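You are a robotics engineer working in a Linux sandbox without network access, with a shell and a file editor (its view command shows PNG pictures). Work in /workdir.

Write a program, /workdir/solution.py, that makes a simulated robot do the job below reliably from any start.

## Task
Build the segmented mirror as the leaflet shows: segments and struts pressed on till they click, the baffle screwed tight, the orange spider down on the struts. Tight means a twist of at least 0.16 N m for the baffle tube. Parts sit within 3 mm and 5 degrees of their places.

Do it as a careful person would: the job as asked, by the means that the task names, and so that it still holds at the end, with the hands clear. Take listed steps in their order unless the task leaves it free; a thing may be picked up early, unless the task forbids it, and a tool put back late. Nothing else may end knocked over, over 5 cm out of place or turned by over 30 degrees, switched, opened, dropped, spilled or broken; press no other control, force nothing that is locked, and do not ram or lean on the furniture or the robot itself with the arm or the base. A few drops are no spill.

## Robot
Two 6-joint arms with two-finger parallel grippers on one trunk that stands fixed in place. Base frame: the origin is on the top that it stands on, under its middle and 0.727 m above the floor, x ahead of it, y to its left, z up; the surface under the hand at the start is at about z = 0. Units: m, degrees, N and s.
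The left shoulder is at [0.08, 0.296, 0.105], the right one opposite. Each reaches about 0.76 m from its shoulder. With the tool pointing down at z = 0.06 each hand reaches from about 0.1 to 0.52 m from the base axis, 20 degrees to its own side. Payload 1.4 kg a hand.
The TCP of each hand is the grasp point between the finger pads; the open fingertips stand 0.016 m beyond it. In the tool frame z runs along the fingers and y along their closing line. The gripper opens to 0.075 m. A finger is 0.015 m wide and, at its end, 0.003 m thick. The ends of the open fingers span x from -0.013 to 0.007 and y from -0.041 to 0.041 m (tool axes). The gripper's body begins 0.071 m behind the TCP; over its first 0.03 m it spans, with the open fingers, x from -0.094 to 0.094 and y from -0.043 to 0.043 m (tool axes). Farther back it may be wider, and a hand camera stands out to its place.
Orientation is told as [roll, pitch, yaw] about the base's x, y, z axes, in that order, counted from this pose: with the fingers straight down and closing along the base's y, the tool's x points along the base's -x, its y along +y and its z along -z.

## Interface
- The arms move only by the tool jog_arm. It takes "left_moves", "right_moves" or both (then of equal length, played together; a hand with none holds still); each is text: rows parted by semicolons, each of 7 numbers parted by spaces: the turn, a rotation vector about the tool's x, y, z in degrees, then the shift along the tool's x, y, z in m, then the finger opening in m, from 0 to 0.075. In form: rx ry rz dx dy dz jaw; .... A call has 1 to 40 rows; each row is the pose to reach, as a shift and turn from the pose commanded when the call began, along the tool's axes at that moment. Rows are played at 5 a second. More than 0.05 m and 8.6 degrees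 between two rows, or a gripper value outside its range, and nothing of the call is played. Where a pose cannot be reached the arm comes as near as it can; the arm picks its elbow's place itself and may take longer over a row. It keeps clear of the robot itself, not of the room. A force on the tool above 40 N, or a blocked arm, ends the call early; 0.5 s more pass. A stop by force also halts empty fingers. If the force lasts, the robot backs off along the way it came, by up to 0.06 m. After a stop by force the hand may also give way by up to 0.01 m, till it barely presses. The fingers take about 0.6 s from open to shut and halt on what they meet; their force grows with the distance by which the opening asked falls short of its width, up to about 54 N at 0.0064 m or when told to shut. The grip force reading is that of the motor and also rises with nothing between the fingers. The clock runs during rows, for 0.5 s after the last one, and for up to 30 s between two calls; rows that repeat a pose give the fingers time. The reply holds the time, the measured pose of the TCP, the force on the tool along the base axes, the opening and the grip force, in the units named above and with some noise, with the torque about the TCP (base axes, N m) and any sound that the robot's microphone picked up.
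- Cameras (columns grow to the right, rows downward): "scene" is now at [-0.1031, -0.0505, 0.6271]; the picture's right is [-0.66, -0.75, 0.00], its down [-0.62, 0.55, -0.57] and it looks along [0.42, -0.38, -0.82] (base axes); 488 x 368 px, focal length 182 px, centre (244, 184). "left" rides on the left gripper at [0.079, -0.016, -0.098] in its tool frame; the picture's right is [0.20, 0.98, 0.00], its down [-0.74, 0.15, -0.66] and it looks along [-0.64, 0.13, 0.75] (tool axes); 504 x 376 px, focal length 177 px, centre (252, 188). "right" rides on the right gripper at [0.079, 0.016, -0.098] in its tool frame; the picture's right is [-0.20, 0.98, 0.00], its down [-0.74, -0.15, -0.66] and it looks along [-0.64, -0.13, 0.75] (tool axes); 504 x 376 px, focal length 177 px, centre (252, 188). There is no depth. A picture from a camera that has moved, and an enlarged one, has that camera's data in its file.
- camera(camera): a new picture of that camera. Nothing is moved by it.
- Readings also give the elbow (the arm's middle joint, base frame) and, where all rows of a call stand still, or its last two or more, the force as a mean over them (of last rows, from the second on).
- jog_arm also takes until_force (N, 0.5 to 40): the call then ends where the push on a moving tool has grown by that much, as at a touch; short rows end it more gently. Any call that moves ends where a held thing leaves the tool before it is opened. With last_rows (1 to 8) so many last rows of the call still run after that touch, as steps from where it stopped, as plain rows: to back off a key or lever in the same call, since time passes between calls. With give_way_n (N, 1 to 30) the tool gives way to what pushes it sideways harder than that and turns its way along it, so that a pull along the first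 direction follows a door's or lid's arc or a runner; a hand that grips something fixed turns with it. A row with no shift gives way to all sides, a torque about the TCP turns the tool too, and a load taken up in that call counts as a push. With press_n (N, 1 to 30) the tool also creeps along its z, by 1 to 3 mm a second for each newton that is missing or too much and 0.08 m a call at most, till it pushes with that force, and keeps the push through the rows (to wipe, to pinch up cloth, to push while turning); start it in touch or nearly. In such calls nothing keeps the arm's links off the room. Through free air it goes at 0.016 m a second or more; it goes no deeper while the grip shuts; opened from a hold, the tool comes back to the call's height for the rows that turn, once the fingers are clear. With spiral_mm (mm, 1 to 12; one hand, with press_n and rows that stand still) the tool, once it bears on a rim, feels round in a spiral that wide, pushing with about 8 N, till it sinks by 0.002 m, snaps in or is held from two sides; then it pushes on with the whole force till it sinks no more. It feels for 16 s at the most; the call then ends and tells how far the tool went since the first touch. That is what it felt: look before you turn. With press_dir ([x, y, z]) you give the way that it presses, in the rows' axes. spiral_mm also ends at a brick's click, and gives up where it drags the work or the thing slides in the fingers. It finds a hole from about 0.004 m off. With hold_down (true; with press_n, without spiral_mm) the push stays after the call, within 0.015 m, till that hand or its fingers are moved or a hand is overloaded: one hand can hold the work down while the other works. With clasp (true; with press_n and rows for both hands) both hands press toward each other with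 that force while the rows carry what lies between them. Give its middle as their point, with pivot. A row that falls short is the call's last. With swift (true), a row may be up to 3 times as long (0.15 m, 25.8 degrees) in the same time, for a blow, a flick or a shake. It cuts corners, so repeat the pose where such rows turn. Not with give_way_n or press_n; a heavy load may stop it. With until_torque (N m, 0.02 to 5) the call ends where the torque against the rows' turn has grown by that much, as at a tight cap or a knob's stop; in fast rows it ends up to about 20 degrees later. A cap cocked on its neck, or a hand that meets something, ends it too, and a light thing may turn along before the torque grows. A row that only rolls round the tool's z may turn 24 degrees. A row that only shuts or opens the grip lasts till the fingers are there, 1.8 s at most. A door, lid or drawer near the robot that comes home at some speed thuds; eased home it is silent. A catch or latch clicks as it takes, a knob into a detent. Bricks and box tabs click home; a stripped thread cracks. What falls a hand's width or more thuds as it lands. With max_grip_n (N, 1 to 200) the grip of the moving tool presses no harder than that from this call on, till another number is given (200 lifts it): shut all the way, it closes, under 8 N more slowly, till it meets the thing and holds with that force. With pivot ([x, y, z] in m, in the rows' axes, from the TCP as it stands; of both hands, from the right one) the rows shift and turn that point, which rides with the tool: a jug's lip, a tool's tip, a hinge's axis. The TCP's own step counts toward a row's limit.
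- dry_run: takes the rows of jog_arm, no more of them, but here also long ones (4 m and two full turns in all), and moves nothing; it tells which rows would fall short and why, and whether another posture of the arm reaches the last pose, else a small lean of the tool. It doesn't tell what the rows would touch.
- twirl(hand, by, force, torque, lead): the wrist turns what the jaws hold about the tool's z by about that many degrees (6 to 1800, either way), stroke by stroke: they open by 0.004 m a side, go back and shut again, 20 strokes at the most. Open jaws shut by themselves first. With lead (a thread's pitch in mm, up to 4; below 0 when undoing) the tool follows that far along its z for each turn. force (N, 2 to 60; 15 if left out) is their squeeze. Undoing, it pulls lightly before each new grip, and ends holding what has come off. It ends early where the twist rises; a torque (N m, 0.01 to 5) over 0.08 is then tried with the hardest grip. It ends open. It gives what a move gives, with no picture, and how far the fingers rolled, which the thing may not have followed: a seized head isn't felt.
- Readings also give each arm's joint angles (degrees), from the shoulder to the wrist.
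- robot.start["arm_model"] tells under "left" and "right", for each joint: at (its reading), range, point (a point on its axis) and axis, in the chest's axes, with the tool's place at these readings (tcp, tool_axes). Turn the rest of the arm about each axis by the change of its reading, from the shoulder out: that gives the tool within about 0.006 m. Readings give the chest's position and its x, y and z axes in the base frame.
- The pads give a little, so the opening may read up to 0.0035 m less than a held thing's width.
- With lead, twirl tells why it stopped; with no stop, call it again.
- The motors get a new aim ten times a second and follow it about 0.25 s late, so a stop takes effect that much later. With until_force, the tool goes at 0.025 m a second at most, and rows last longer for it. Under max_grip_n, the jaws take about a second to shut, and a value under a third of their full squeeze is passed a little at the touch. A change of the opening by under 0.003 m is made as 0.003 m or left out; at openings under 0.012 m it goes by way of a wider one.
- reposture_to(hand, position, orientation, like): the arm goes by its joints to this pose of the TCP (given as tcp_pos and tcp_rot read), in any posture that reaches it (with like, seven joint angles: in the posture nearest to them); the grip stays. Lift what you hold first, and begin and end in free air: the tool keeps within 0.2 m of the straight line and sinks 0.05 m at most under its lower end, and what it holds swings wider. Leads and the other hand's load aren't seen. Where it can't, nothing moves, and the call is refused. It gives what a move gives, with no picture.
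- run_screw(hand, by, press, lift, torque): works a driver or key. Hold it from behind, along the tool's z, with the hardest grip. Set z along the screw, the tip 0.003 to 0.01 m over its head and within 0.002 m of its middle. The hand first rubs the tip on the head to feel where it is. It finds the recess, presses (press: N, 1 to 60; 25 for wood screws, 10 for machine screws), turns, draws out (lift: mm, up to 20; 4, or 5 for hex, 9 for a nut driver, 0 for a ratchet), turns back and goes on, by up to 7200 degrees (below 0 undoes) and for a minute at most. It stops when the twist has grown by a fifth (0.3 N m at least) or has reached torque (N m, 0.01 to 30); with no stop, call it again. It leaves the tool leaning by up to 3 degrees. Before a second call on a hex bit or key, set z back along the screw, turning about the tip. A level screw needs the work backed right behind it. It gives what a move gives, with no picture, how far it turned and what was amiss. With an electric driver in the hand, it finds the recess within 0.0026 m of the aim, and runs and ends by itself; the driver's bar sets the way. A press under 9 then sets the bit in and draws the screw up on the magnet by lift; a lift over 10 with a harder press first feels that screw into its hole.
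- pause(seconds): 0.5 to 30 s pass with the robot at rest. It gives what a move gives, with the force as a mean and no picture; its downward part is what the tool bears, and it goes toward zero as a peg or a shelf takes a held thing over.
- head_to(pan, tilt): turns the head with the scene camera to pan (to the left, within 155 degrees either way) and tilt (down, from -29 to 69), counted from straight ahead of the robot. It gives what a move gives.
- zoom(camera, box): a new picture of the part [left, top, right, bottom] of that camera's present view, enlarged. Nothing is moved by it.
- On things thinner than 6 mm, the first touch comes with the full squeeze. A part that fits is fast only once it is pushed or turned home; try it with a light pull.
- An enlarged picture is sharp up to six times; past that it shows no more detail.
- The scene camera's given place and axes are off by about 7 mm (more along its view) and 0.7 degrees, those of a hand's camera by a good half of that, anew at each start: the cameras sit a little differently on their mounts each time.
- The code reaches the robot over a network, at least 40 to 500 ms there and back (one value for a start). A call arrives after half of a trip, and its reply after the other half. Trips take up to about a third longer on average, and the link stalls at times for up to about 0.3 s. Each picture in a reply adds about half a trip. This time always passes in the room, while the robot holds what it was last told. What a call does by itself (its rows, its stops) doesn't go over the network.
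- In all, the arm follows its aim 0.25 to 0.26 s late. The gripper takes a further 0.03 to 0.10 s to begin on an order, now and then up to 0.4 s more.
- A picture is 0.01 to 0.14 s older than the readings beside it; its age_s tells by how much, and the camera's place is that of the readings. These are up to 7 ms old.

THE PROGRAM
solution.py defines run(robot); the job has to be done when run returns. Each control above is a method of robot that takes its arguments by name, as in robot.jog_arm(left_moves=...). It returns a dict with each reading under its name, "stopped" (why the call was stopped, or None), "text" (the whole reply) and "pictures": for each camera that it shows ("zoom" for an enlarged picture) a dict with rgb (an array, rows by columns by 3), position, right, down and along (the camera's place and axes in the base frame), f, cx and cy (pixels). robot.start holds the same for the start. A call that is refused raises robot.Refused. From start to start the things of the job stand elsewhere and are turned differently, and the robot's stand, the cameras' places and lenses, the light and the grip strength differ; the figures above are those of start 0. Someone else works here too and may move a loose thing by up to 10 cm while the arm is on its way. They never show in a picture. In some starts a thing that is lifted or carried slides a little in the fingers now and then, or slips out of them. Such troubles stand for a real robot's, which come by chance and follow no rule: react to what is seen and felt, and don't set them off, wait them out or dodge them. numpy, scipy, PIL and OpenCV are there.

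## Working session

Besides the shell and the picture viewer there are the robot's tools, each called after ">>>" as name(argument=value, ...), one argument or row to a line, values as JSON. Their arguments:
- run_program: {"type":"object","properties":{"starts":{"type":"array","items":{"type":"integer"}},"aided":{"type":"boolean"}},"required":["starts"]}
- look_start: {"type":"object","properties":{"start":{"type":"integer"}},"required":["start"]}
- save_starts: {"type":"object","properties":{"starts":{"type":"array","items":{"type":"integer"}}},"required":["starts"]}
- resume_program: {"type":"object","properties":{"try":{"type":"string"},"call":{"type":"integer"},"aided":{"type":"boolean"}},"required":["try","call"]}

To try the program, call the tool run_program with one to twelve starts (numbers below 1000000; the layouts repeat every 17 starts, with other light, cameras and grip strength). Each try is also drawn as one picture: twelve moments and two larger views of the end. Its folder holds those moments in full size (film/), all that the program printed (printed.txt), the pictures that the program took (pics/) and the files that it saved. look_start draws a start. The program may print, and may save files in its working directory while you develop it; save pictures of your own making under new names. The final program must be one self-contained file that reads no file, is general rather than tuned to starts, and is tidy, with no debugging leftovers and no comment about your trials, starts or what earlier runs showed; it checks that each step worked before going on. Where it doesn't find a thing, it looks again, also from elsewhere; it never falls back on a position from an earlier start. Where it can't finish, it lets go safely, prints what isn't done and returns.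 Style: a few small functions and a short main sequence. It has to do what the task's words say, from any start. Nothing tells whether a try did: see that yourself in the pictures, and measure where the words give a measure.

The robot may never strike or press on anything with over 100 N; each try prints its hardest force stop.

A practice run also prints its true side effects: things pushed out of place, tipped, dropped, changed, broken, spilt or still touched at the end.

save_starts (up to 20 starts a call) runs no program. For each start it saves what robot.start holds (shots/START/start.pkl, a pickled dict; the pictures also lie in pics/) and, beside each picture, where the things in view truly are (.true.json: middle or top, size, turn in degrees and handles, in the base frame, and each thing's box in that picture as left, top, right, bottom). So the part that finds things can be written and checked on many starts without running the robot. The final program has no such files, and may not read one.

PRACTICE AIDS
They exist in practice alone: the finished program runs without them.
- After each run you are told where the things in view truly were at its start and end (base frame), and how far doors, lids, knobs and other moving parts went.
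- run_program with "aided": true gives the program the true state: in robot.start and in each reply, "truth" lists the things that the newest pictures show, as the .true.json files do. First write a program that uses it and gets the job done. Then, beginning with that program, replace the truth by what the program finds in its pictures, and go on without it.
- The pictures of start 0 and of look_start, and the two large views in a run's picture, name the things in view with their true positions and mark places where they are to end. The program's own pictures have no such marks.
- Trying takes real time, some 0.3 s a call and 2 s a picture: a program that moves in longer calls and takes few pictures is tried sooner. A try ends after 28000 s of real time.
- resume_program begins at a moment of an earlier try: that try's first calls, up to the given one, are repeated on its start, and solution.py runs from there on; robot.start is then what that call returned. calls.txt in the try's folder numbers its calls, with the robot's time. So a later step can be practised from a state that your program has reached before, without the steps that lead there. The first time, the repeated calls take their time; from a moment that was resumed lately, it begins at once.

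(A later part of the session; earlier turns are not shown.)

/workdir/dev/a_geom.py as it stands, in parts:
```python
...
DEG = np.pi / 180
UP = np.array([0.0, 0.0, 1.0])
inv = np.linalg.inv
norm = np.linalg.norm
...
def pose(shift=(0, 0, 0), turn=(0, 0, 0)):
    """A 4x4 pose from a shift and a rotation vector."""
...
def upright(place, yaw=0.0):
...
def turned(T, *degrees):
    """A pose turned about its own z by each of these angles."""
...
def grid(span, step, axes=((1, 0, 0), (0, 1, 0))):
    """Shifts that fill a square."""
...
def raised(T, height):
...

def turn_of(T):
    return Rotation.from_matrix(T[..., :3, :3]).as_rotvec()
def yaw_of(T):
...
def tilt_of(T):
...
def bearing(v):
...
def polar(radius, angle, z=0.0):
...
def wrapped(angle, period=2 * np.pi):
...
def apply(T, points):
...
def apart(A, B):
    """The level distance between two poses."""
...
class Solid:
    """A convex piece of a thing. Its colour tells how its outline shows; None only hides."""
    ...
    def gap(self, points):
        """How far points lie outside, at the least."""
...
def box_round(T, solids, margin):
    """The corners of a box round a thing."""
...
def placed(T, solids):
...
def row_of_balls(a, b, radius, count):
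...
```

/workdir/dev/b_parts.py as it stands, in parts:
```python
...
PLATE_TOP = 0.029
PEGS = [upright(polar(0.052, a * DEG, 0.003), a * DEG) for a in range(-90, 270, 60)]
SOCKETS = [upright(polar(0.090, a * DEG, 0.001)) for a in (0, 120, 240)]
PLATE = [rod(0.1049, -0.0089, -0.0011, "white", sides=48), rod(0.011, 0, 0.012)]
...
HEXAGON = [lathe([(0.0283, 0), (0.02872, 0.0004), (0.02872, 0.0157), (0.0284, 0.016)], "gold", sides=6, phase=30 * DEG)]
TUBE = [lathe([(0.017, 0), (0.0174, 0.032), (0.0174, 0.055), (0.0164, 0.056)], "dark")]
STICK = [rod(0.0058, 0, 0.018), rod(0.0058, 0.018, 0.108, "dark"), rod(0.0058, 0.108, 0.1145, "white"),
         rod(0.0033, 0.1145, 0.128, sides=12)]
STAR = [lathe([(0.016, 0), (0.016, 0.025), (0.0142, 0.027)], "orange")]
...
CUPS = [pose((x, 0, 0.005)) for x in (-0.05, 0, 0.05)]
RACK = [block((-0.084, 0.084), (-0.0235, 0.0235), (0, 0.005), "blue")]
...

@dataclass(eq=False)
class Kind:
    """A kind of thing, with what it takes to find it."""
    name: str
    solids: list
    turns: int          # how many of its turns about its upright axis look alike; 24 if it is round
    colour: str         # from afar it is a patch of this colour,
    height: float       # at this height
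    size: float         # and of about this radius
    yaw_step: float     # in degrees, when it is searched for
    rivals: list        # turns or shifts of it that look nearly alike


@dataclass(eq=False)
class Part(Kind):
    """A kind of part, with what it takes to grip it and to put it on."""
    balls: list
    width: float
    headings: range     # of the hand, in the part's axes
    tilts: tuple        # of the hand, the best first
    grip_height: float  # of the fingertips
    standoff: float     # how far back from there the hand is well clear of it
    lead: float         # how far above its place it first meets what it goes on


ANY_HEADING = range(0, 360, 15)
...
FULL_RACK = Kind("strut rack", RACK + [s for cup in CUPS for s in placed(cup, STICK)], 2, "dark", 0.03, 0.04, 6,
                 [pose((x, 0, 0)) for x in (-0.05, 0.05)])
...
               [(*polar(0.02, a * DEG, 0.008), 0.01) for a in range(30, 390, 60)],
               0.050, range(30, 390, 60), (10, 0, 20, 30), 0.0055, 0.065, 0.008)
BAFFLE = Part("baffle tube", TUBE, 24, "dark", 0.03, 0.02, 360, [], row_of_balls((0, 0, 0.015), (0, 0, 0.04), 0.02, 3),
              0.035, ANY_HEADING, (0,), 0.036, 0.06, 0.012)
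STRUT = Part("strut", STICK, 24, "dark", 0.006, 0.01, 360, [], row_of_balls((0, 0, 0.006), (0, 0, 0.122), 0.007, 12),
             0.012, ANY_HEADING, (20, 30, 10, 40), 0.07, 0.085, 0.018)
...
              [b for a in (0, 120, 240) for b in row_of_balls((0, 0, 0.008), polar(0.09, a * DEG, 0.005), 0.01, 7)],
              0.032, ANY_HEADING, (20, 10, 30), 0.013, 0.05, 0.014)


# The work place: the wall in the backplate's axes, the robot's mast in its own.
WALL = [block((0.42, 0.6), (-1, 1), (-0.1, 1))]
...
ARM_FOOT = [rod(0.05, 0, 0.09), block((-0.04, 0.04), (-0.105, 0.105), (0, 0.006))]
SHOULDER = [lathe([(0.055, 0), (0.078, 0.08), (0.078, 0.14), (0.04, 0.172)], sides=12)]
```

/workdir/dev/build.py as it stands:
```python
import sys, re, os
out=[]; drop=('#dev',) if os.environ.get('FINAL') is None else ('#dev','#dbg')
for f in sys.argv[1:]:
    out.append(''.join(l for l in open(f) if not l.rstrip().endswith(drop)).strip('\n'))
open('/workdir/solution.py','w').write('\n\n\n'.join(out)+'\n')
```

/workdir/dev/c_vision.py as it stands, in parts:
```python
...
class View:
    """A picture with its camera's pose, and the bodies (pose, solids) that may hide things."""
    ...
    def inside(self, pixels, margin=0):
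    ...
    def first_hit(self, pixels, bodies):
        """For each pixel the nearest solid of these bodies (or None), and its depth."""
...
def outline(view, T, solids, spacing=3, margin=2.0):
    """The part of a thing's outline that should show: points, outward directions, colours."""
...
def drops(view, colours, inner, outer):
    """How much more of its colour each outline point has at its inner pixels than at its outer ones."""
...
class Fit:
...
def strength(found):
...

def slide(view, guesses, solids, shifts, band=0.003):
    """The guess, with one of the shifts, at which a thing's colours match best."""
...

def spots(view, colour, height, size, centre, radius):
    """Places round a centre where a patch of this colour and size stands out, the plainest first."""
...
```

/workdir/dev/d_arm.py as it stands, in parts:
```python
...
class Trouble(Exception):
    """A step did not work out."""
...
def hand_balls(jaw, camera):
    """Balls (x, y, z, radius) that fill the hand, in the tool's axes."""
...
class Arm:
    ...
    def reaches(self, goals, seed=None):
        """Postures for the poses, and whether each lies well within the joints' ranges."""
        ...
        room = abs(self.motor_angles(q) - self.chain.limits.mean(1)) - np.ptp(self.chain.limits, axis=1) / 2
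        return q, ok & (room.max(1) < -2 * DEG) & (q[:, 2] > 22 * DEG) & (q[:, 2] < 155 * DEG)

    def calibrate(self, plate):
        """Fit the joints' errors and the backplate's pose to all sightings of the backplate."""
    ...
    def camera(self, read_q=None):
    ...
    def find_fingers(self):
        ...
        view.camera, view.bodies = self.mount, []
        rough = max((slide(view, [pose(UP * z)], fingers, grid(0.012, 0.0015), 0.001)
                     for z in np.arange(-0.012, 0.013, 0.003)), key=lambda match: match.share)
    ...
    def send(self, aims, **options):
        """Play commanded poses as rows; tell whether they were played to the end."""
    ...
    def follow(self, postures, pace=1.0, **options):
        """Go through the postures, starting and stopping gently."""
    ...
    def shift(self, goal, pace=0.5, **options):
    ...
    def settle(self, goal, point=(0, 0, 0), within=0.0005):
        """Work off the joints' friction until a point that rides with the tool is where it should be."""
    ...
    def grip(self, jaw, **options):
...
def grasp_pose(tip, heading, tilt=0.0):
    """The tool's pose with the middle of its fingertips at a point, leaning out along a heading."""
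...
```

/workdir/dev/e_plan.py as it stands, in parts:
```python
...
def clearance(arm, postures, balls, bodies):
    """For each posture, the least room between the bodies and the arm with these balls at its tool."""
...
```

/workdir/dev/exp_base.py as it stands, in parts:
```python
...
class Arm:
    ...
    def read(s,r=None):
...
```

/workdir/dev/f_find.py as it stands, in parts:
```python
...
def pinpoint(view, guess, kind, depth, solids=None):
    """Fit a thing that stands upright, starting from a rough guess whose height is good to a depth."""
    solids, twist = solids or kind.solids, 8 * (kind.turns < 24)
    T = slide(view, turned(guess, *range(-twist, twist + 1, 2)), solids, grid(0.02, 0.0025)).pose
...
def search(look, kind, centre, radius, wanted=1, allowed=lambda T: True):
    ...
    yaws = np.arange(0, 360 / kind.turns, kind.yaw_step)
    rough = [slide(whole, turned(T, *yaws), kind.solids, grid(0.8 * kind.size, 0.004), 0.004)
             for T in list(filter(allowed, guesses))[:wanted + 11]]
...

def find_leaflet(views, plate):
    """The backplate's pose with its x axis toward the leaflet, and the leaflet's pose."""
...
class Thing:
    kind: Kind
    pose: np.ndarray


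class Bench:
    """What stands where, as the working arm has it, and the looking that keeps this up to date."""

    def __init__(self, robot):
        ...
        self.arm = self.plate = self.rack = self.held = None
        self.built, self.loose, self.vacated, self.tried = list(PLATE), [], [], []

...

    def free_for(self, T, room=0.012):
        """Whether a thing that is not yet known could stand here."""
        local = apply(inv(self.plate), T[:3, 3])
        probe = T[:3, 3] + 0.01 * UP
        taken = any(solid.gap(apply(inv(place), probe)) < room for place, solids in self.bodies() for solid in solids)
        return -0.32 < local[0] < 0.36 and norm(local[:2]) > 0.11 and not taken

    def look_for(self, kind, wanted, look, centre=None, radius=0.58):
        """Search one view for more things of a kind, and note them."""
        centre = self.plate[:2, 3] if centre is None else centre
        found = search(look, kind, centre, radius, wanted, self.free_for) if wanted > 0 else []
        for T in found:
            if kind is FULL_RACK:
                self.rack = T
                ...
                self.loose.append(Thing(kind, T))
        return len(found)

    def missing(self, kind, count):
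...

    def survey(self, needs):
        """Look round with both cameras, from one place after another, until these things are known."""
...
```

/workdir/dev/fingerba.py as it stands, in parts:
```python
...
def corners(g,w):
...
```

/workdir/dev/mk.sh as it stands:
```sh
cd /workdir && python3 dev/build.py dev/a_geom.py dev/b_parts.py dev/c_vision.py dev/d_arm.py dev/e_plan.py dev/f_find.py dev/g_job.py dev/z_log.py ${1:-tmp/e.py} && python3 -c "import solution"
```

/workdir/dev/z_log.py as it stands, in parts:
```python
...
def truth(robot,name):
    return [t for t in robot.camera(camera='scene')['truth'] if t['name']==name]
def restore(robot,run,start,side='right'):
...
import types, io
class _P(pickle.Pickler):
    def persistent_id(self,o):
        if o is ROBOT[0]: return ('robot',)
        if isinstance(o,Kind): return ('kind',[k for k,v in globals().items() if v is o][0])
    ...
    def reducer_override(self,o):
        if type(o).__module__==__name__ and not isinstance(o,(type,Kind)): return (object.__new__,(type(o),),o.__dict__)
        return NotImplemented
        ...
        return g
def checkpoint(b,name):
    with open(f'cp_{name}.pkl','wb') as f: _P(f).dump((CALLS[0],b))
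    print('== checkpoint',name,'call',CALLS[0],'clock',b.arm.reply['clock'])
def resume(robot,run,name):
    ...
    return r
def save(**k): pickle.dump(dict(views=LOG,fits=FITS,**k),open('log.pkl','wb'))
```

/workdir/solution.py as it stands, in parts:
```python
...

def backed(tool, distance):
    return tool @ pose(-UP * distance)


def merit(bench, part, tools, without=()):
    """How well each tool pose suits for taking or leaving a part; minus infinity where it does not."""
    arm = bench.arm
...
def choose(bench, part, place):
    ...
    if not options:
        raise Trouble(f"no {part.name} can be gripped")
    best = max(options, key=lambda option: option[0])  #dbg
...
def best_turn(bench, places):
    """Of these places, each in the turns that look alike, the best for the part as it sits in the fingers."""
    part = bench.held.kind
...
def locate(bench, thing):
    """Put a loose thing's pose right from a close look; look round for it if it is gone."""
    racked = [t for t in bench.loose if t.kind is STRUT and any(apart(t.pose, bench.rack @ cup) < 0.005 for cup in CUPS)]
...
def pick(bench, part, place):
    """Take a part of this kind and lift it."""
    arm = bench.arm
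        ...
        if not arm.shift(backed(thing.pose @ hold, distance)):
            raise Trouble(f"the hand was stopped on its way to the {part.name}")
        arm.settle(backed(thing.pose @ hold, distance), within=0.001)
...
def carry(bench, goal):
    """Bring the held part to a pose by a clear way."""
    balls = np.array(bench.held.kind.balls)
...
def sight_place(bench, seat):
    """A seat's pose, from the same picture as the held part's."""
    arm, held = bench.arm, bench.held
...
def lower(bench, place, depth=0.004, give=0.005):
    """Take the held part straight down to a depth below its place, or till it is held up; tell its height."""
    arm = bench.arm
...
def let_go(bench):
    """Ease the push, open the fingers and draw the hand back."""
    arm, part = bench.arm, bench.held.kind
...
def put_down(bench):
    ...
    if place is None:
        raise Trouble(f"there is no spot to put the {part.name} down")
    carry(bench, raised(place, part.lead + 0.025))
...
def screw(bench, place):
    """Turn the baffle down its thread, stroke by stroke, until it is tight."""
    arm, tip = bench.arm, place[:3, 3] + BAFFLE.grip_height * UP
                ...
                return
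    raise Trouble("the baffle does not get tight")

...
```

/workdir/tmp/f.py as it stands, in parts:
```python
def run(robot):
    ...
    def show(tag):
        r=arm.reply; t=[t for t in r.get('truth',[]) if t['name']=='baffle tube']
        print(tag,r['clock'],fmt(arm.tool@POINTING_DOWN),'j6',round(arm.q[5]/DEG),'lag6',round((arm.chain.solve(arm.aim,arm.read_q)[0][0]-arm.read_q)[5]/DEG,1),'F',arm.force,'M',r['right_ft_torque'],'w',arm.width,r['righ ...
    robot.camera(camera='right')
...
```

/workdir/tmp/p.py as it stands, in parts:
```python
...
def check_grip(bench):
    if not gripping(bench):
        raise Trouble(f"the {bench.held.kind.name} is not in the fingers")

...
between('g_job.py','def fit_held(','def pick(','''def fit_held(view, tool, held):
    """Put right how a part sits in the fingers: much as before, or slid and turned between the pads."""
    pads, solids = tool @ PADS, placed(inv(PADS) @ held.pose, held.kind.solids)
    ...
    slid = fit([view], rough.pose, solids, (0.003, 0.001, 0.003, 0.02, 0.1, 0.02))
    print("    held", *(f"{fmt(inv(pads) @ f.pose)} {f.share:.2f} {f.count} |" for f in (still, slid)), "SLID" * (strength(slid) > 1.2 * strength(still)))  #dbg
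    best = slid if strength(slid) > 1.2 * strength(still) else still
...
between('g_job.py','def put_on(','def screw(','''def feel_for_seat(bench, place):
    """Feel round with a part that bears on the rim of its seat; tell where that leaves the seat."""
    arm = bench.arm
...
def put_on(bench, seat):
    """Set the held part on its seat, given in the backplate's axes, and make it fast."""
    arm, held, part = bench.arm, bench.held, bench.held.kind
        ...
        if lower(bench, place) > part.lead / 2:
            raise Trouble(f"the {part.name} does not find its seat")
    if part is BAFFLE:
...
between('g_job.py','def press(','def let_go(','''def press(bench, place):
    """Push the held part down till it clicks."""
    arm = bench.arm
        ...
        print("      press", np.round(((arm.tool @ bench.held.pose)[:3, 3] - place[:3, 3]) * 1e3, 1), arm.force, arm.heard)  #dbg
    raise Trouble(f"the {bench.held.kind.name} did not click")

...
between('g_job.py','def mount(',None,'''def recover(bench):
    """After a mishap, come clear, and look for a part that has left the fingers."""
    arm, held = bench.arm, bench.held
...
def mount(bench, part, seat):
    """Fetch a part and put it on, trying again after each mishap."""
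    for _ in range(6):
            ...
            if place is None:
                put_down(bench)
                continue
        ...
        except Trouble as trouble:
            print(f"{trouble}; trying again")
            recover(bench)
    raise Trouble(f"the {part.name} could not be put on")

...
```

View /workdir/runs/021_start11/film.png

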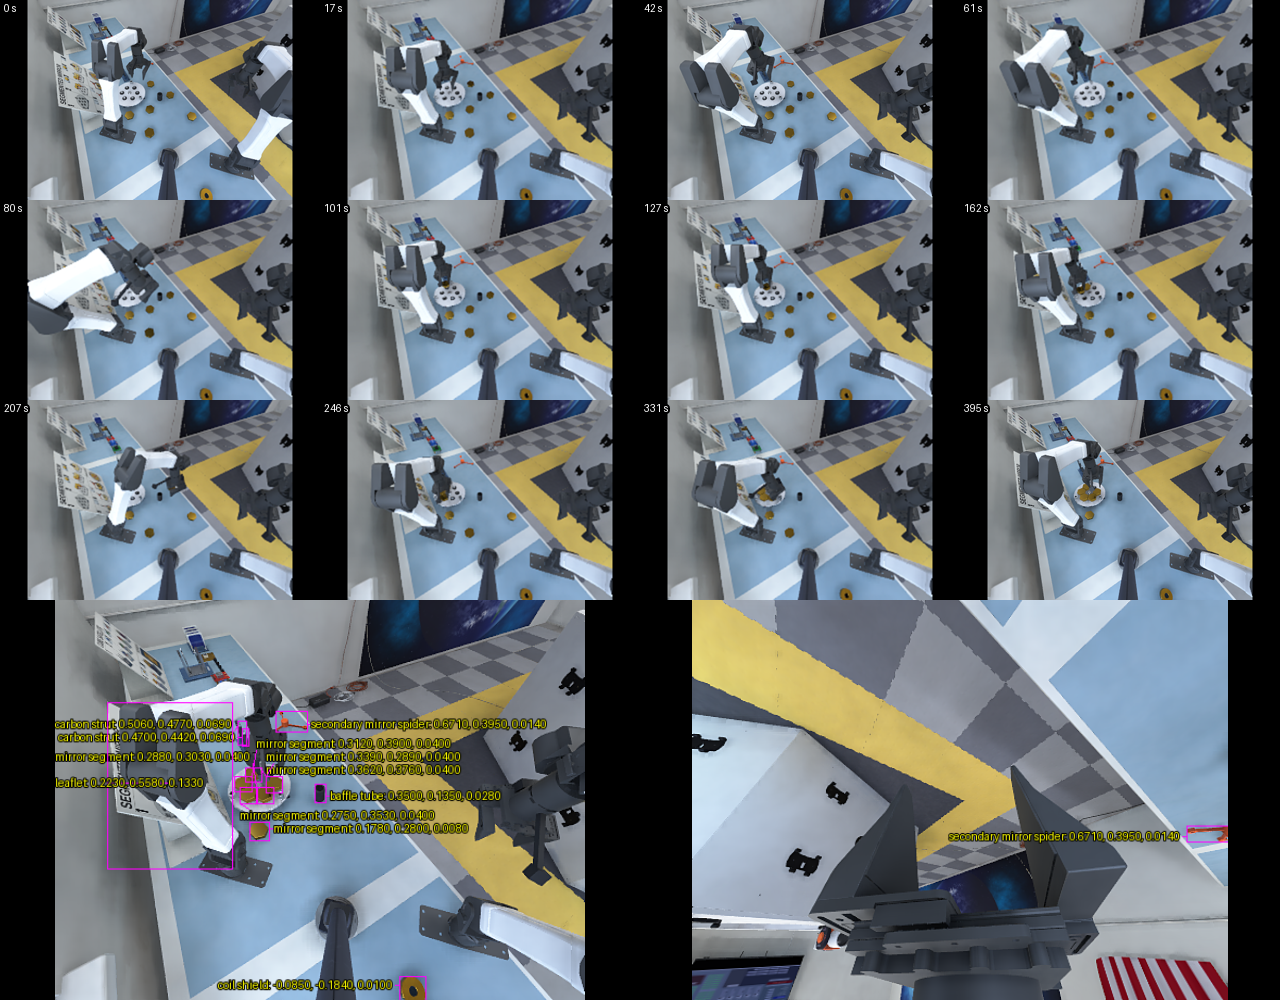

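```bash
cd /workdir/tmp && cp -r ../dev ../dev_bak1 && cat > p3.py <<'E'
from sub import *
between('b_parts.py','@dataclass(eq=False)\nclass Kind','# The work place','''@dataclass(eq=False)
class Kind:
    """A kind of thing, with what it takes to find it."""
    name: str
    solids: list
    turns: int          # how many of its turns about its upright axis look alike
    colour: str         # from afar it is a patch of this colour,
    height: float       # at this height
    size: float         # and of about this radius
    yaw_step: float     # in degrees, when it is searched for
    rivals: list        # turns or shifts of it that look nearly alike


@dataclass(eq=False)
class Part(Kind):
    """A kind of part, with what it takes to grip it and to put it on."""
    balls: list
    width: float
    length: float
    leans: tuple        # in degrees, how it may lie after a fall
    headings: range     # of the hand, in the part's axes
    tilts: tuple        # of the hand that puts it on, the best first
    spare_tilts: tuple  # of a hand that only fetches it to a better spot
    grip_height: float  # of the fingertips
    standoff: float     # how far back from there the hand is well clear of it
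    lead: float         # how far above its place it first meets what it goes on


ROUND, ANY_HEADING = 24, range(0, 360, 15)
BACKPLATE = Kind("backplate", PLATE, 3, "white", PLATE_TOP, 0.08, 5, [upright((0, 0, 0), 60 * DEG)])
FULL_RACK = Kind("strut rack", RACK + [solid for cup in CUPS for solid in placed(cup, STICK)],
                 2, "dark", 0.03, 0.04, 6, [pose((x, 0, 0)) for x in (-0.05, 0.05)])
SEGMENT = Part("mirror segment", HEXAGON, 6, "gold", 0.012, 0.025, 15, [],
               balls=[(*polar(0.02, a * DEG, 0.008), 0.01) for a in range(30, 390, 60)],
               width=0.050, length=0.016, leans=(0, 20, 40), headings=range(30, 390, 60),
               tilts=(10, 0, 20, 28, -10), spare_tilts=(-20, -30, 37, -40, 45),
               grip_height=0.0055, standoff=0.065, lead=0.008)
BAFFLE = Part("baffle tube", TUBE, ROUND, "dark", 0.03, 0.02, 360, [],
              balls=row_of_balls((0, 0, 0.015), (0, 0, 0.04), 0.02, 3),
              width=0.035, length=0.056, leans=(0, 90), headings=ANY_HEADING,
              tilts=(0,), spare_tilts=(20, -20, 35, -35, 45, 55, 65, 90, -90),
              grip_height=0.036, standoff=0.045, lead=0.012)
STRUT = Part("strut", STICK, ROUND, "dark", 0.006, 0.01, 360, [],
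             balls=row_of_balls((0, 0, 0.006), (0, 0, 0.122), 0.007, 12),
             width=0.012, length=0.128, leans=(0, 75, 90, 105), headings=ANY_HEADING,
             tilts=(20, 30, 10, 40), spare_tilts=(0, -20, 55, 65, 90, -90),
             grip_height=0.07, standoff=0.085, lead=0.018)
SPIDER = Part("spider", STAR, 3, "orange", 0.02, 0.02, 4, [],
              balls=[ball for socket in SOCKETS for ball in row_of_balls(UP * 0.008, socket[:3, 3] + UP * 0.004, 0.01, 7)],
              width=0.032, length=0.027, leans=(0, 20), headings=ANY_HEADING,
              tilts=(20, 10, 30, 40), spare_tilts=(0, -20, 48),
              grip_height=0.013, standoff=0.05, lead=0.014)


''')
sub('b_parts.py',('(0.078, 0.08), (0.078, 0.14), (0.04, 0.172)','(0.07, 0.08), (0.07, 0.135), (0.04, 0.165)'))
between('c_vision.py','def slide(','def spots(','''def votes(view, T, solids, shifts, band):
    """For each shift of a thing, how many points of its outline part its colour from another; and of how many."""
    band = max(1.5, band * view.f / norm(T[:3, 3] - view.camera[:3, 3]))
    points, out, colours = outline(view, T, solids, spacing=max(3, band))
    pixels = view.pixels(apply(T, points)[:, None] + shifts)
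    drop = drops(view, colours, pixels - band * out[:, None], pixels + band * out[:, None])
    return (np.tanh(drop / 0.3) * view.inside(pixels)).sum(0), len(points)


def slide(views, guesses, solids, shifts, band=0.003):
    """The guess, with one of the shifts, at which a thing's colours match best."""
    best = Fit(guesses[0], 0, 0)
    for T in guesses:
        count, expected = map(sum, zip(*(votes(view, T, solids, shifts, band) for view in views)))
        best = max(best, Fit(pose(shifts[count.argmax()]) @ T, count.max() / max(expected, 1), count.max()), key=strength)
    return best


''')
sub('d_arm.py',('slide(view,','slide([view],'),('q[:, 2] < 155 * DEG','q[:, 2] < 157 * DEG'))
sub('f_find.py',('slide(view,','slide([view],'),('slide(whole,','slide([whole],'),('kind.turns < 24','kind.turns != ROUND'),
('''    pose: np.ndarray


class Bench''','''    pose: np.ndarray
    views: tuple = ()   # that show how it lies, if it has fallen


class Bench'''),
('''def find_leaflet(''','''def fallen_poses(part, lean):
    """The ways that a part may lie on the origin, leaning by so many degrees."""
    spins = np.arange(0, 360 / part.turns, max(part.yaw_step, 8))
    headings = range(0, 360, 10 if part.turns == ROUND else 40) if lean else [0]
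    poses = [spun for heading in headings
             for spun in turned(upright((0, 0, 0), heading * DEG) @ pose(turn=(0, lean * DEG, 0)), *spins)]
    poses = [T @ pose(-UP * part.length / 2) for T in poses]
    return [raised(T, -min(apply(T, solid.corners)[:, 2].min() for solid in part.solids)) for T in poses]


def fit_fallen(views, guess, part, doubt=1.0):
    """Fit a part that may lie anyhow."""
    middle = pose(UP * part.length / 2)
    spread = doubt * np.array([0.005] * 3 + [0.15, 0.15, 1e-4 if part.turns == ROUND else 0.15])
    found = fit(views, guess @ middle, placed(inv(middle), part.solids), spread, 0.006 * doubt)
    return Fit(found.pose @ inv(middle), found.share, found.count)


def find_leaflet('''))
sub('f_find.py',('''    def survey(self, needs):''','''    def views_of(self, point):
        """Pictures of a point's surroundings from the hand camera, from three sides."""
        heading, views = bearing(point - self.arm.chain.base), []
        for turn in (60, 0, -60):
            for tilt, distance in itertools.product((10, 30, -15, 45), (0.14, 0.1, 0.19)):
                try:
                    self.go(backed(grasp_pose(point, heading + turn * DEG, tilt * DEG), distance), room=0.015)
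                except Trouble:
                    continue
                views.append(self.from_hand())
                break
        return views

    def suspects(self, views, part, centre, radius):
        """Patches of a part's colour that no known thing accounts for."""
        places = []
        for view in views:
            found = spots(view, part.colour, 0.012, part.size, centre, radius)
            hits = view.first_hit(view.pixels(found + 0.012 * UP), view.bodies)[0]
            for place in [p for p, hit in zip(found, hits) if not hit or hit.colour not in (part.colour, None)][:4]:
                if all(norm(place - other) > max(0.02, part.length / 3) for other in places):
                    places.append(place)
        return places

    def find_fallen(self, part, views, places):
        """The best fit of a part that lies anyhow near one of these places, on the bench or on the backplate."""
        rough = []
        for place, lean in itertools.product(places, part.leans):
            heights = np.arange(0, 0.052 if apart(pose(place), self.plate) < 0.16 else 0.01, 0.008)
            shifts = (grid(max(0.024, 0.4 * part.length), 0.004) + UP * heights[:, None, None]).reshape(-1, 3)
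            rough.append(slide(views, pose(place) @ fallen_poses(part, lean), part.solids, shifts, 0.004))
        fits = [fit_fallen(views, fit_fallen(views, match.pose @ rival, part).pose, part, 0.4)
                for match in sorted(rough, key=strength)[-6:] for rival in [np.eye(4), *part.rivals]]
        for f in sorted(fits, key=strength): print("    fallen", fmt(f.pose @ pose(UP * part.length / 2)), round(f.share, 2), f.count, self.holds(f.pose @ pose(UP * part.length / 2), -0.001))  #dbg
        fits = [found for found in fits if not self.holds(found.pose @ pose(UP * part.length / 2), -0.001)]
        return max(fits, key=strength, default=Fit(None, 0, 0))

    def seek(self, part, last_seen):
        """Find a part that has been dropped or moved: close by at first, then wherever the scene camera hints."""
        for point in itertools.chain([last_seen * (1, 1, 0)], self.hints(part)):
            views = self.views_of(point + 0.015 * UP)
            SEEKS.append((part.name, point, [v.index for v in views], truth(self.robot, ""), [t.pose for t in self.loose]))  #dbg
            checkpoint(self, f"seek{len(SEEKS)}", views)  #dbg
            found = self.find_fallen(part, views, [point] + self.suspects(views, part, point, 0.16)) if views else None
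            if found and found.share > 0.55:
                standing = tilt_of(found.pose) < 6 * DEG and found.pose[2, 3] < 0.009
                T = upright(found.pose[:3, 3], yaw_of(found.pose)) if standing else found.pose
                self.loose.append(Thing(part, T, () if standing else tuple(views)))
                return

    def hints(self, part):
        """Places where the scene camera sees something like a stray part, the likeliest first."""
        view = self.from_above()
        places = [p for p in self.suspects([view], part, self.plate[:2, 3], 0.55) if self.free_for(pose(p), 0)]
        guesses = [T for lean in part.leans for T in fallen_poses(part, lean)]
        shifts = grid(max(0.024, 0.4 * part.length), 0.004)
        matches = [slide([view], pose(place) @ guesses, part.solids, shifts, 0.004) for place in places]
        for match in sorted(matches, key=strength, reverse=True)[:3]:
            yield apply(match.pose, UP * part.length / 2) * (1, 1, 0)

    def survey(self, needs):'''),
('''    def free_for(self, T, room=0.012):
        """Whether a thing that is not yet known could stand here."""
        local = apply(inv(self.plate), T[:3, 3])
        probe = T[:3, 3] + 0.01 * UP
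        taken = any(solid.gap(apply(inv(place), probe)) < room for place, solids in self.bodies() for solid in solids)
        return -0.32 < local[0] < 0.36 and norm(local[:2]) > 0.11 and not taken
''','''    def holds(self, T, room):
        """Whether a known body comes as near as this to a point."""
        return any(solid.gap(apply(inv(place), T[:3, 3])) < room for place, solids in self.bodies() for solid in solids)

    def free_for(self, T, room=0.012):
        """Whether a thing that is not yet known could stand here."""
        local = apply(inv(self.plate), T[:3, 3])
        return -0.32 < local[0] < 0.36 and norm(local[:2]) > 0.098 + room and not self.holds(raised(T, 0.01), room)
'''),
('''    def look_for(self, kind, wanted, look, centre=None, radius=0.58):
        """Search one view for more things of a kind, and note them."""
        centre = self.plate[:2, 3] if centre is None else centre
        found = search(look, kind, centre, radius, wanted, self.free_for) if wanted > 0 else []
        for T in found:
''','''    def look_for(self, kind, wanted, look):
        """Search one view for more things of a kind, and note them."""
        for T in search(look, kind, self.plate[:2, 3], 0.58, wanted, self.free_for) if wanted > 0 else []:
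            self.stands.append(T[:3, 3].copy())
'''),('''        return len(found)
''',''),
('self.built, self.loose, self.vacated, self.tried','self.built, self.loose, self.stands, self.tried'))
sub('a_geom.py',('''def turn_of(T):''','''def backed(tool, distance):
    return tool @ pose(-UP * distance)


def turn_of(T):'''))
sub('z_log.py',("if t['name']==name]","if name in t['name']]"),("def checkpoint(b,name):","SEEKS=[]\ndef checkpoint(b,name,extra=None):\n    b.extra=extra"),("    print('== checkpoint',name","    b.extra=None\n    print('== checkpoint',name"),
("dict(views=LOG,fits=FITS,**k)","dict(views=LOG,fits=FITS,seeks=SEEKS,**k)"),
("        if type(o).__module__==__name__ and","        if isinstance(o,View): return (_view,(o.rgb.astype('u1'),o.f,o.centre,o.camera,o.bodies))\n        if type(o).__module__==__name__ and"),
("class _P(pickle.Pickler):\n    def persistent_id(self,o):\n","def _view(rgb,f,c,cam,bodies): return View(dict(rgb=rgb,f=f,cx=c[0]+.5,cy=c[1]+.5),cam,bodies)\nclass _P(pickle.Pickler):\n    def persistent_id(self,o):\n        if o is _view: return ('kind','_view')\n"))
E
python3 p3.py
cat > ../dev/g_job.py <<'E'
from f_find import *  #dev


# ---------------------------------------------------------------- choosing a grip

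def grips(part, tilt):
    """The tool's poses in a part's axes, one for each heading; across a lying part they reach past its axis."""
    tip = UP * (part.grip_height + 0.006 * abs(np.sin(tilt * DEG)))
    holds = np.array([grasp_pose(tip, heading * DEG, tilt * DEG) for heading in part.headings])
    return backed(holds, -part.width / 6 * (abs(tilt) > 50))


def merit(bench, part, tools, without=()):
    """How well each tool pose suits for taking or leaving a part; minus infinity where it does not."""
    arm = bench.arm
    stages = [backed(tools, share * part.standoff) for share in (0, 0.2, 0.5, 1)] + [raised(tools, part.lead + 0.025)]
    q, ok = arm.reaches(stages)
    q, ok = q.reshape(len(stages), -1, 6), ok.reshape(len(stages), -1).all(0)
    ok &= np.ptp(q, axis=0).max(1) < 60 * DEG
    room = np.full(len(tools), -np.inf)
    if ok.any():
        balls, bodies = hand_balls(part.width + 0.014, arm.mount[:3, 3]), bench.obstacles(without, -0.006)
        room[ok] = clearance(arm, q[:, ok].reshape(-1, 6), balls, bodies).reshape(len(stages), -1).min(0)
    score = 100 * np.minimum(room, 0.008) - 0.2 * q[0, :, 5] ** 2 - 2 * np.maximum(q[0, :, 2] - 142 * DEG, 0)
    for tool in bench.tried:
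        miss = inv(tool) @ tools
        score -= 2 * (norm(miss[:, :3, 3], axis=1) < 0.02) * (norm(turn_of(miss), axis=1) < 18 * DEG)
    return np.where(room > -0.002, score, -np.inf)


def choose(bench, part, place):
    """The loose part and the grip that suit best for a place, or else for bringing a part to a better spot."""
    headings = np.radians(part.headings)
    alike = abs(wrapped(headings[:, None] - headings, 2 * np.pi / part.turns)) < DEG
    options = []
    for rank, tilt in enumerate(part.tilts + part.spare_tilts):
        holds, there = grips(part, tilt), -2.5
        if tilt in part.tilts:
            there = np.maximum(np.where(alike, merit(bench, part, place @ holds), -np.inf).max(1), there)
        for thing in bench.loose:
            if thing.kind is part:
                scores = merit(bench, part, thing.pose @ holds, [thing.pose]) + there
                options.append((scores.max() - 0.15 * rank + 10 * bool(thing.views), thing, holds[scores.argmax()]))
        score, thing, hold = max(options, key=lambda option: option[0], default=(-np.inf, None, None))
        if rank >= 2 and score > 0.5 and not any(other.views for other in bench.loose):
            break
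    if score == -np.inf:
        raise Trouble(f"no {part.name} can be gripped")
    print("  choose", part.name, fmt(thing.pose), "tilt", round(hold_tilt(inv(hold))), "score", round(score, 2))  #dbg
    return thing, hold


def hold_tilt(in_hand):
    """By how many degrees the hand leans on a part that sits thus in it."""
    return np.arctan2(-in_hand[0, 2], -in_hand[2, 2]) / DEG


def best_turn(bench, places):
    """Of these places, each in the turns that look alike, the best for the part as it sits in the fingers."""
    part = bench.held.kind
    options = np.array([T for place in places for T in turned(place, *np.arange(0, 360, 360 / part.turns))])
    scores = merit(bench, part, options @ inv(bench.held.pose))
    return options[scores.argmax()] if scores.max() > -3.1 else None


# ---------------------------------------------------------------- taking a part

def locate(bench, thing):
    """Put a loose thing's pose right from a close look; look round for it if it is gone."""
    part, known = thing.kind, thing.pose.copy()
    racked = [t for t in bench.loose if t.kind is STRUT and not t.views
              and any(apart(t.pose, bench.rack @ cup) < 0.005 for cup in CUPS)]
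    group = [(t.pose, STICK) for t in racked] + [(bench.rack, RACK)] if thing in racked else [(thing.pose, part.solids)]
    solids = [solid for T, pieces in group for solid in placed(inv(known) @ T, pieces)]
    view = bench.from_hand(box_round(known, part.solids, 0.03), [T for T, _ in group])
    if thing.views:
        seen = fit_fallen([view], fit_fallen([view, *thing.views], known, part).pose, part, 0.2)
    else:
        seen = pinpoint(view, known, part, 0.004, solids)
        seen.pose = upright(seen.pose[:3, 3], yaw_of(seen.pose))
    print("    locate", fmt(inv(known) @ seen.pose), round(seen.share, 2), seen.count, round(likeness(view, seen.pose, solids), 2))  #dbg
    if seen.share + likeness(view, seen.pose, solids) < (0.8 if thing.views else 1.1):
        bench.loose.remove(thing)
        bench.seek(part, apply(known, UP * part.length / 2))
        raise Trouble(f"the {part.name} was not where it had been")
    for T, _ in group:
        T[:] = seen.pose @ inv(known) @ T


def gripping(bench):
    return abs(bench.arm.width + 0.001 - bench.held.kind.width) < 0.004


def check_grip(bench):
    if not gripping(bench):
        raise Trouble(f"the {bench.held.kind.name} is not in the fingers")


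PADS = pose((0, 0, 0.008))


def fit_held(view, tool, held):
    """Put right how a part sits in the fingers: much as before, or slid and turned between the pads."""
    pads, solids = tool @ PADS, placed(inv(PADS) @ held.pose, held.kind.solids)
    pitched = [pads @ pose(turn=(0, pitch * DEG, 0)) for pitch in range(-30, 31, 5)]
    rough = slide([view], pitched, solids, grid(0.024, 0.002, pads[:3, [0, 2]].T), 0.0015)
    still = fit([view], pads, solids, (0.002, 0.001, 0.002, 0.02, 0.002, 0.02))
    slid = fit([view], rough.pose, solids, (0.003, 0.001, 0.003, 0.02, 0.1, 0.02))
    print("    held", *(f"{fmt(inv(pads) @ f.pose)} {f.share:.2f} {f.count} |" for f in (still, slid)), "SLID" * (strength(slid) > 1.5 * strength(still)))  #dbg
    best = slid if strength(slid) > 1.2 * strength(still) else still
    held.pose = inv(tool) @ best.pose @ inv(PADS) @ held.pose


def pick(bench, part, place):
    """Take a part of this kind and lift it."""
    arm = bench.arm
    if bench.missing(part, 1) > 0:
        bench.survey({part: 1})
    thing, hold = choose(bench, part, place)
    bench.tried.append(thing.pose @ hold)
    arm.jaw = part.width + 0.014
    bench.go(backed(thing.pose @ hold, part.standoff))
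    for distance in (part.standoff / 2, 0):
        locate(bench, thing)
        if not arm.shift(backed(thing.pose @ hold, distance)):
            raise Trouble(f"the hand was stopped on its way to the {part.name}")
        arm.settle(backed(thing.pose @ hold, distance), within=0.001)
    arm.grip(0)
    bench.loose.remove(thing)
    bench.held = Thing(part, inv(arm.tool) @ thing.pose)
    check_grip(bench)
    bench.tried.pop()
    arm.shift(raised(arm.tool, part.lead + 0.025))
    check_grip(bench)
    fit_held(bench.from_hand(box_round(arm.tool @ bench.held.pose, part.solids, 0.015)), arm.tool, bench.held)


# ---------------------------------------------------------------- setting a part down

def carry(bench, goal):
    """Bring the held part to a pose by a clear way."""
    balls = np.array(bench.held.kind.balls)
    balls[:, :3] = apply(bench.held.pose, balls[:, :3])
    bench.go(goal @ inv(bench.held.pose), [balls])


def lower(bench, place, depth=0.004, give=0.005):
    """Take the held part straight down to a depth below its place, or till it is held up; tell its height."""
    arm = bench.arm
    offset = lambda: (arm.tool @ bench.held.pose)[:3, 3] - place[:3, 3]
    slack = arm.read[2, 3] - arm.aim[2, 3]
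    for _ in range(25):
        borne = arm.read[2, 3] - arm.aim[2, 3] - slack > give or norm(arm.force) > 25
        if borne or offset()[2] < -depth or not arm.send([pose(np.r_[-0.6 * offset()[:2], -0.002]) @ arm.aim]):
            break
        print("      lower", np.round(offset() * 1e3, 1), "lag", round((arm.read[2, 3] - arm.aim[2, 3] - slack) * 1e3, 1), arm.force)  #dbg
    check_grip(bench)
    return offset()[2]


def let_go(bench):
    """Ease the push, open the fingers and draw the hand back."""
    arm, part = bench.arm, bench.held.kind
    arm.send([arm.read] * 2)
    arm.grip(part.width + 0.01)
    bench.held = None
    arm.shift(backed(arm.tool, part.standoff))


def free_spot(bench):
    """A pose on the bench for the held part from which it is easy to grip: upright, or else lying across the arm."""
    arm, part = bench.arm, bench.held.kind
    known_ground = Solid([p * (1, 1, 0) + UP * z for p in (*bench.stands, arm.chain.base) for z in (-1, 1)])
    spots = [pose(arm.chain.base) @ upright(polar(radius, angle), angle)
             for radius in (0.22, 0.26, 0.3, 0.34, 0.38) for angle in np.radians(range(-140, 141, 8))]
    reach = max(norm(solid.corners[:, :2], axis=1).max() for solid in part.solids)
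    uprights = turned(np.eye(4), *range(0, 360 // part.turns, 20))
    lying = [pose((0, side * part.length / 2, reach), (side * 90 * DEG, 0, 0)) for side in (1, -1)]
    for attitudes, room in ((uprights, reach + 0.035), (lying * (part.turns == ROUND), part.length / 2 + 0.03)):
        free = [T for T in spots if known_ground.gap(T[:3, 3]) < 0 and bench.free_for(T, room)]
        free.sort(key=lambda T: apart(T, arm.tool))
        for first in range(0, len(free) * bool(attitudes), 6):
            place = best_turn(bench, [T @ attitude for T in free[first:first + 6] for attitude in attitudes])
            if place is not None:
                return place
    raise Trouble(f"there is no spot to put the {part.name} down")


def put_down(bench):
    """Set the held part on a free spot of the bench, to take it anew."""
    arm, held = bench.arm, bench.held
    place = free_spot(bench)
    print("  put_down", fmt(place))  #dbg
    carry(bench, raised(place, held.kind.lead + 0.025))
    check_grip(bench)
    view = bench.from_hand(box_round(arm.tool @ held.pose, held.kind.solids, 0.015))
    fit_held(view, arm.tool, held)
    goal = raised(place, 0.01) @ inv(held.pose)
    arm.shift(goal)
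    arm.settle(goal, held.pose[:3, 3], 0.001)
    lower(bench, place, 0.012, 0.004)
    T = arm.tool @ held.pose
    let_go(bench)
    if tilt_of(place) < DEG:
        bench.loose.append(Thing(held.kind, upright(T[:3, 3], yaw_of(T))))
    else:
        bench.seek(held.kind, apply(T, UP * held.kind.length / 2))


# ---------------------------------------------------------------- putting a part on

def sight_backplate(bench, view, part_pose, part):
    """The backplate's pose in a view that also shows a part."""
    view = copy.copy(view)
    view.bodies = [body for body in view.bodies if body[0] is not bench.plate] + [(part_pose, part.solids)]
    found = fit([view], bench.plate, bench.built, (0.003, 0.003, 0.001, 0.005, 0.005, 0.01), 0.004)
    print("      plate", fmt(inv(bench.plate) @ found.pose), round(found.share, 2), found.count)  #dbg
    return found.pose


def sight_place(bench, seat):
    """A seat's pose, from the same picture as the held part's."""
    arm, held = bench.arm, bench.held
    check_grip(bench)
    boxes = [box_round(T, held.kind.solids, 0.025) for T in (bench.plate @ seat, arm.tool @ held.pose)]
    view = bench.from_hand(np.vstack(boxes))
    fit_held(view, arm.tool, held)
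    return sight_backplate(bench, view, arm.tool @ held.pose, held.kind) @ seat


def feel_for_seat(bench, place):
    """Feel round with a part that bears on the rim of its seat; tell where that leaves the seat."""
    arm = bench.arm
    arm.send([arm.read])
    arm.send([arm.aim] * 3, press_n=8, spiral_mm=4, press_dir=[float(c) for c in -arm.aim[2, :3]])
    print("      spiral", fmt(inv(place) @ arm.tool @ bench.held.pose), arm.reply["text"].split("\n")[-3:])  #dbg
    return pose(((arm.tool @ bench.held.pose)[:3, 3] - place[:3, 3]) * (1, 1, 0)) @ place


def press(bench):
    """Push the held part down till it clicks."""
    arm = bench.arm
    for _ in range(14):
        if any("snap" in sound or "click" in sound for sound in arm.heard):
            return
        if norm(arm.force) > 33 or not arm.send([raised(arm.aim, -0.0015)]):
            break
        print("      press", arm.force, arm.heard)  #dbg
    if not any("snap" in sound or "click" in sound for sound in arm.heard):
        raise Trouble(f"the {bench.held.kind.name} did not click")


def screw(bench, place):
    """Turn the baffle down its thread, stroke by stroke, until it is tight."""
    arm, tip = bench.arm, place[:3, 3] + BAFFLE.grip_height * UP
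    headings = bearing(tip - arm.chain.base) + np.radians(np.arange(130, -131, -10))
    tools = np.array([grasp_pose(tip, heading) for heading in headings])
    stretches = ndimage.label(merit(bench, BAFFLE, tools) > -np.inf)[0]
    nearest = (norm(turn_of(inv(arm.tool) @ tools), axis=1) + 10 * (stretches == 0)).argmin()
    postures, total = arm.reaches(tools[stretches == stretches[nearest]])[0], 0
    for _ in range(30 * bool(stretches.any())):
        arm.send([arm.read])
        arm.grip(BAFFLE.width + 0.013)
        arm.follow(postures[abs(postures - arm.q).max(1).argmin()::-1])
        arm.grip(0, max_grip_n=30)
        whole = arm.follow(postures, until_torque=0.4)
        total += (arm.q - postures[0])[5] / DEG
        print("      stroke", round(total), whole, arm.reply[arm.side + "_ft_torque"], arm.force, fmt(inv(place) @ arm.tool))  #dbg
        if not whole:
            arm.send([arm.aim @ pose(turn=(0, 0, 3 * DEG))] * 3)
            print("      proof", arm.reply[arm.side + "_ft_torque"])  #dbg
        tight = not whole and arm.reply[arm.side + "_ft_torque"][2] > 0.33
        if tight or total > 7 * 360 or not gripping(bench):
            arm.grip(0, max_grip_n=200)
            return tight
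    return False


def check_seated(bench, part, seat):
    """See from a picture that a part sits on its seat; if not, it counts as loose again."""
    place = bench.plate @ seat
    view = bench.from_hand(box_round(place, part.solids, 0.04))
    seen = fit_fallen([view], place, part, 0.5)
    miss = inv(sight_backplate(bench, view, seen.pose, part) @ seat) @ seen.pose
    print("    seated", part.name, fmt(miss), round(seen.share, 2), seen.count)  #dbg


def put_on(bench, seat):
    """Set the held part on its seat, given in the backplate's axes, and make it fast."""
    arm, held, part = bench.arm, bench.held, bench.held.kind
    carry(bench, raised(bench.plate @ seat, part.lead + 0.025))
    bench.tried.append(bench.plate @ seat @ inv(held.pose))
    for height in (part.lead + 0.012, part.lead + 0.004):
        goal = raised(sight_place(bench, seat), height) @ inv(held.pose)
        if not arm.shift(goal):
            raise Trouble(f"the {part.name} was stopped on its way")
        arm.settle(goal, held.pose[:3, 3], 0.0007)
    place = sight_place(bench, seat)
    place = pose(OFFSET) @ place  #dbg
    arm.heard.clear()
    if lower(bench, place) > part.lead / 2:
        place = feel_for_seat(bench, place)
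        if lower(bench, place) > part.lead / 2:
            raise Trouble(f"the {part.name} does not find its seat")
    bench.tried.pop()
    if part is BAFFLE:
        if not screw(bench, place):
            let_go(bench)
            raise Trouble("the baffle does not get tight")
    elif part is not SPIDER:
        press(bench)
    let_go(bench)
    check_seated(bench, part, seat)


def recover(bench):
    """After a mishap, come clear, and look for a part that has left the fingers."""
    arm, held = bench.arm, bench.held
    arm.send([arm.read])
    if held and gripping(bench):
        arm.shift(raised(arm.tool, held.kind.lead + 0.015))
    elif held:
        lost, bench.held = arm.tool @ held.pose, None
        print("      LOST at", fmt(lost), arm.width)  #dbg
        arm.grip(held.kind.width + 0.014)
        arm.shift(backed(arm.tool, 0.04))
        bench.seek(held.kind, apply(lost, UP * held.kind.length / 2))
    else:
        arm.shift(backed(arm.tool, 0.02))


def mount(bench, part, seat):
    """Fetch a part and put it on, trying again after each mishap."""
    bench.tried.clear()
    for _ in range(9):
        try:
            if not bench.held:
                pick(bench, part, bench.plate @ seat)
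            fit_to_go = min(part.tilts) - 10 < hold_tilt(bench.held.pose) < max(part.tilts) + 6
            place = best_turn(bench, [bench.plate @ seat]) if fit_to_go else None
            if place is None:
                put_down(bench)
                continue
            put_on(bench, inv(bench.plate) @ place)
            bench.built += placed(inv(bench.plate) @ place, part.solids)
            return
        except Trouble as trouble:
            print(f"{trouble}; trying again")
            recover(bench)
    raise Trouble(f"the {part.name} could not be put on")


STEPS = ([(SEGMENT, peg) for peg in PEGS] + [(BAFFLE, pose(UP * 0.002))] + [(STRUT, socket) for socket in SOCKETS]
         + [(SPIDER, pose(UP * 0.1155))])
OFFSET = (0, 0, 0)  #dbg
E
cd /workdir; sh dev/mk.sh; cat > tmp/t_near.py <<'E'
from off import *
import time
for t in (-30,10,55): print(hold_tilt(inv(grips(STRUT,t)[3])))
for run in ('021_start9','021_start10','021_start11','021_start12','021_start13'):
    b=load(run,5); arm=b.arm; b.stands=[T[:3,3] for T in b.vacated]+[t.pose[:3,3] for t in b.loose]; b.tried=[]
    for t in b.loose: t.views=()
    t0=time.time(); th,h=choose(b,SEGMENT,b.plate@PEGS[5]); t1=time.time()
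    b.loose.remove(th); b.held=Thing(SEGMENT,inv(h)); arm.tool=th.pose@h
    P=free_spot(b); print(run,'spot',fmt(P),'r',apart(P,pose(arm.chain.base)),t1-t0,time.time()-t1)
E
python3 tmp/t_near.py
```

```text
-29.99999999999999
10.000000000000005
55.0
  choose mirror segment [155.7 227.    0.2] [-0.07 -0.53 30.  ] tilt -10 score -0.11
021_start9 spot [266.6 375.4   0. ] [ 0.  0. 40.] r 0.22 0.17870879173278809 0.20750164985656738
  choose mirror segment [   0.1 -202.2   -0.1] [ 0.12 -0.68 16.37] tilt -30 score -2.64
021_start10 spot [142.3 -95.9   0. ] [   0.    0. -152.] r 0.22 0.17766189575195312 0.14883947372436523
  choose mirror segment [167.5 281.8   0.1] [ 0.07 -0.31 31.9 ] tilt -30 score -2.86
021_start11 spot [237.9 170.6   0. ] [0. 0. 4.] r 0.21999999999999997 0.1752769947052002 0.16425848007202148
  choose mirror segment [ 139.9 -211.2    0.2] [-0.11 -0.05 16.32] tilt 0 score -0.07
021_start12 spot [ 195.5 -126.6    0. ] [ 0.  0. 92.] r 0.22000000000000003 0.19508671760559082 0.1617567539215088
  choose mirror segment [ 674.6 -440.    -0.2] [ 0.08  0.27 12.43] tilt 45 score -3.05
021_start13 spot [ 417.2 -170.     0. ] [ 0.  0. 40.] r 0.38000000000000006 0.1884322166442871 0.1922299861907959
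```

```bash
cd /workdir; cat > tmp/e_drop.py <<'E'
def drop(b,part,seat,where,tilt=0):
    pick(b,part,b.plate@seat); arm=b.arm
    if where is None: P=raised(free_spot(b),0.035)
    else:
        rad=bearing(arm.chain.base-b.plate[:3,3])+where[1]*DEG
        P=best_turn(b,[upright(b.plate[:3,3]*(1,1,0)+polar(where[0],rad,where[2]),a*DEG) for a in (0,20,40)])
    carry(b,P)
    if tilt: arm.shift(arm.tool@pose(turn=(0,tilt*DEG,0)))
    print('#### drop',part.name,fmt(arm.tool@b.held.pose))
    arm.grip(0.07); recover(b)
    print('#### truth',[(t['centre'],t['yaw'],t['tilt']) for t in SEEKS[-1][3] if part.name.split()[-1] in t['name']])
    print('#### found',fmt(inv(b.skew)@b.loose[-1].pose@pose(UP*part.length/2)),b.loose[-1].kind.name)
def run(robot):
    global VERB; VERB=False
    robot=ROBOT[0]=Counting(robot); b=None
    try:
        b=Bench(robot)
        b.find_backplate(); b.calibrate()
        b.survey({FULL_RACK:1,SEGMENT:6,BAFFLE:1,SPIDER:1}); truth_check(b)
        for k,(part,seat,where,tilt) in enumerate([(SEGMENT,PEGS[0],(0.112,70,0.07),0),(SEGMENT,PEGS[1],(0.04,0,0.08),0),(STRUT,SOCKETS[0],None,12),(BAFFLE,STEPS[6][1],None,35),(STRUT,SOCKETS[1],None,-12)]):
            checkpoint(b,k)
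            try:
                drop(b,part,seat,where,tilt)
                if any(t.views for t in b.loose): mount(b,part,seat)
            except Trouble as t:
                print('FAILED',t)
                if b.held: let_go(b)
    finally:
        save(error=b.arm and b.arm.error,mount=b.arm and b.arm.mount,plate=b.plate)
E
sh dev/mk.sh tmp/e_drop.py
```

```text
(no output)
```

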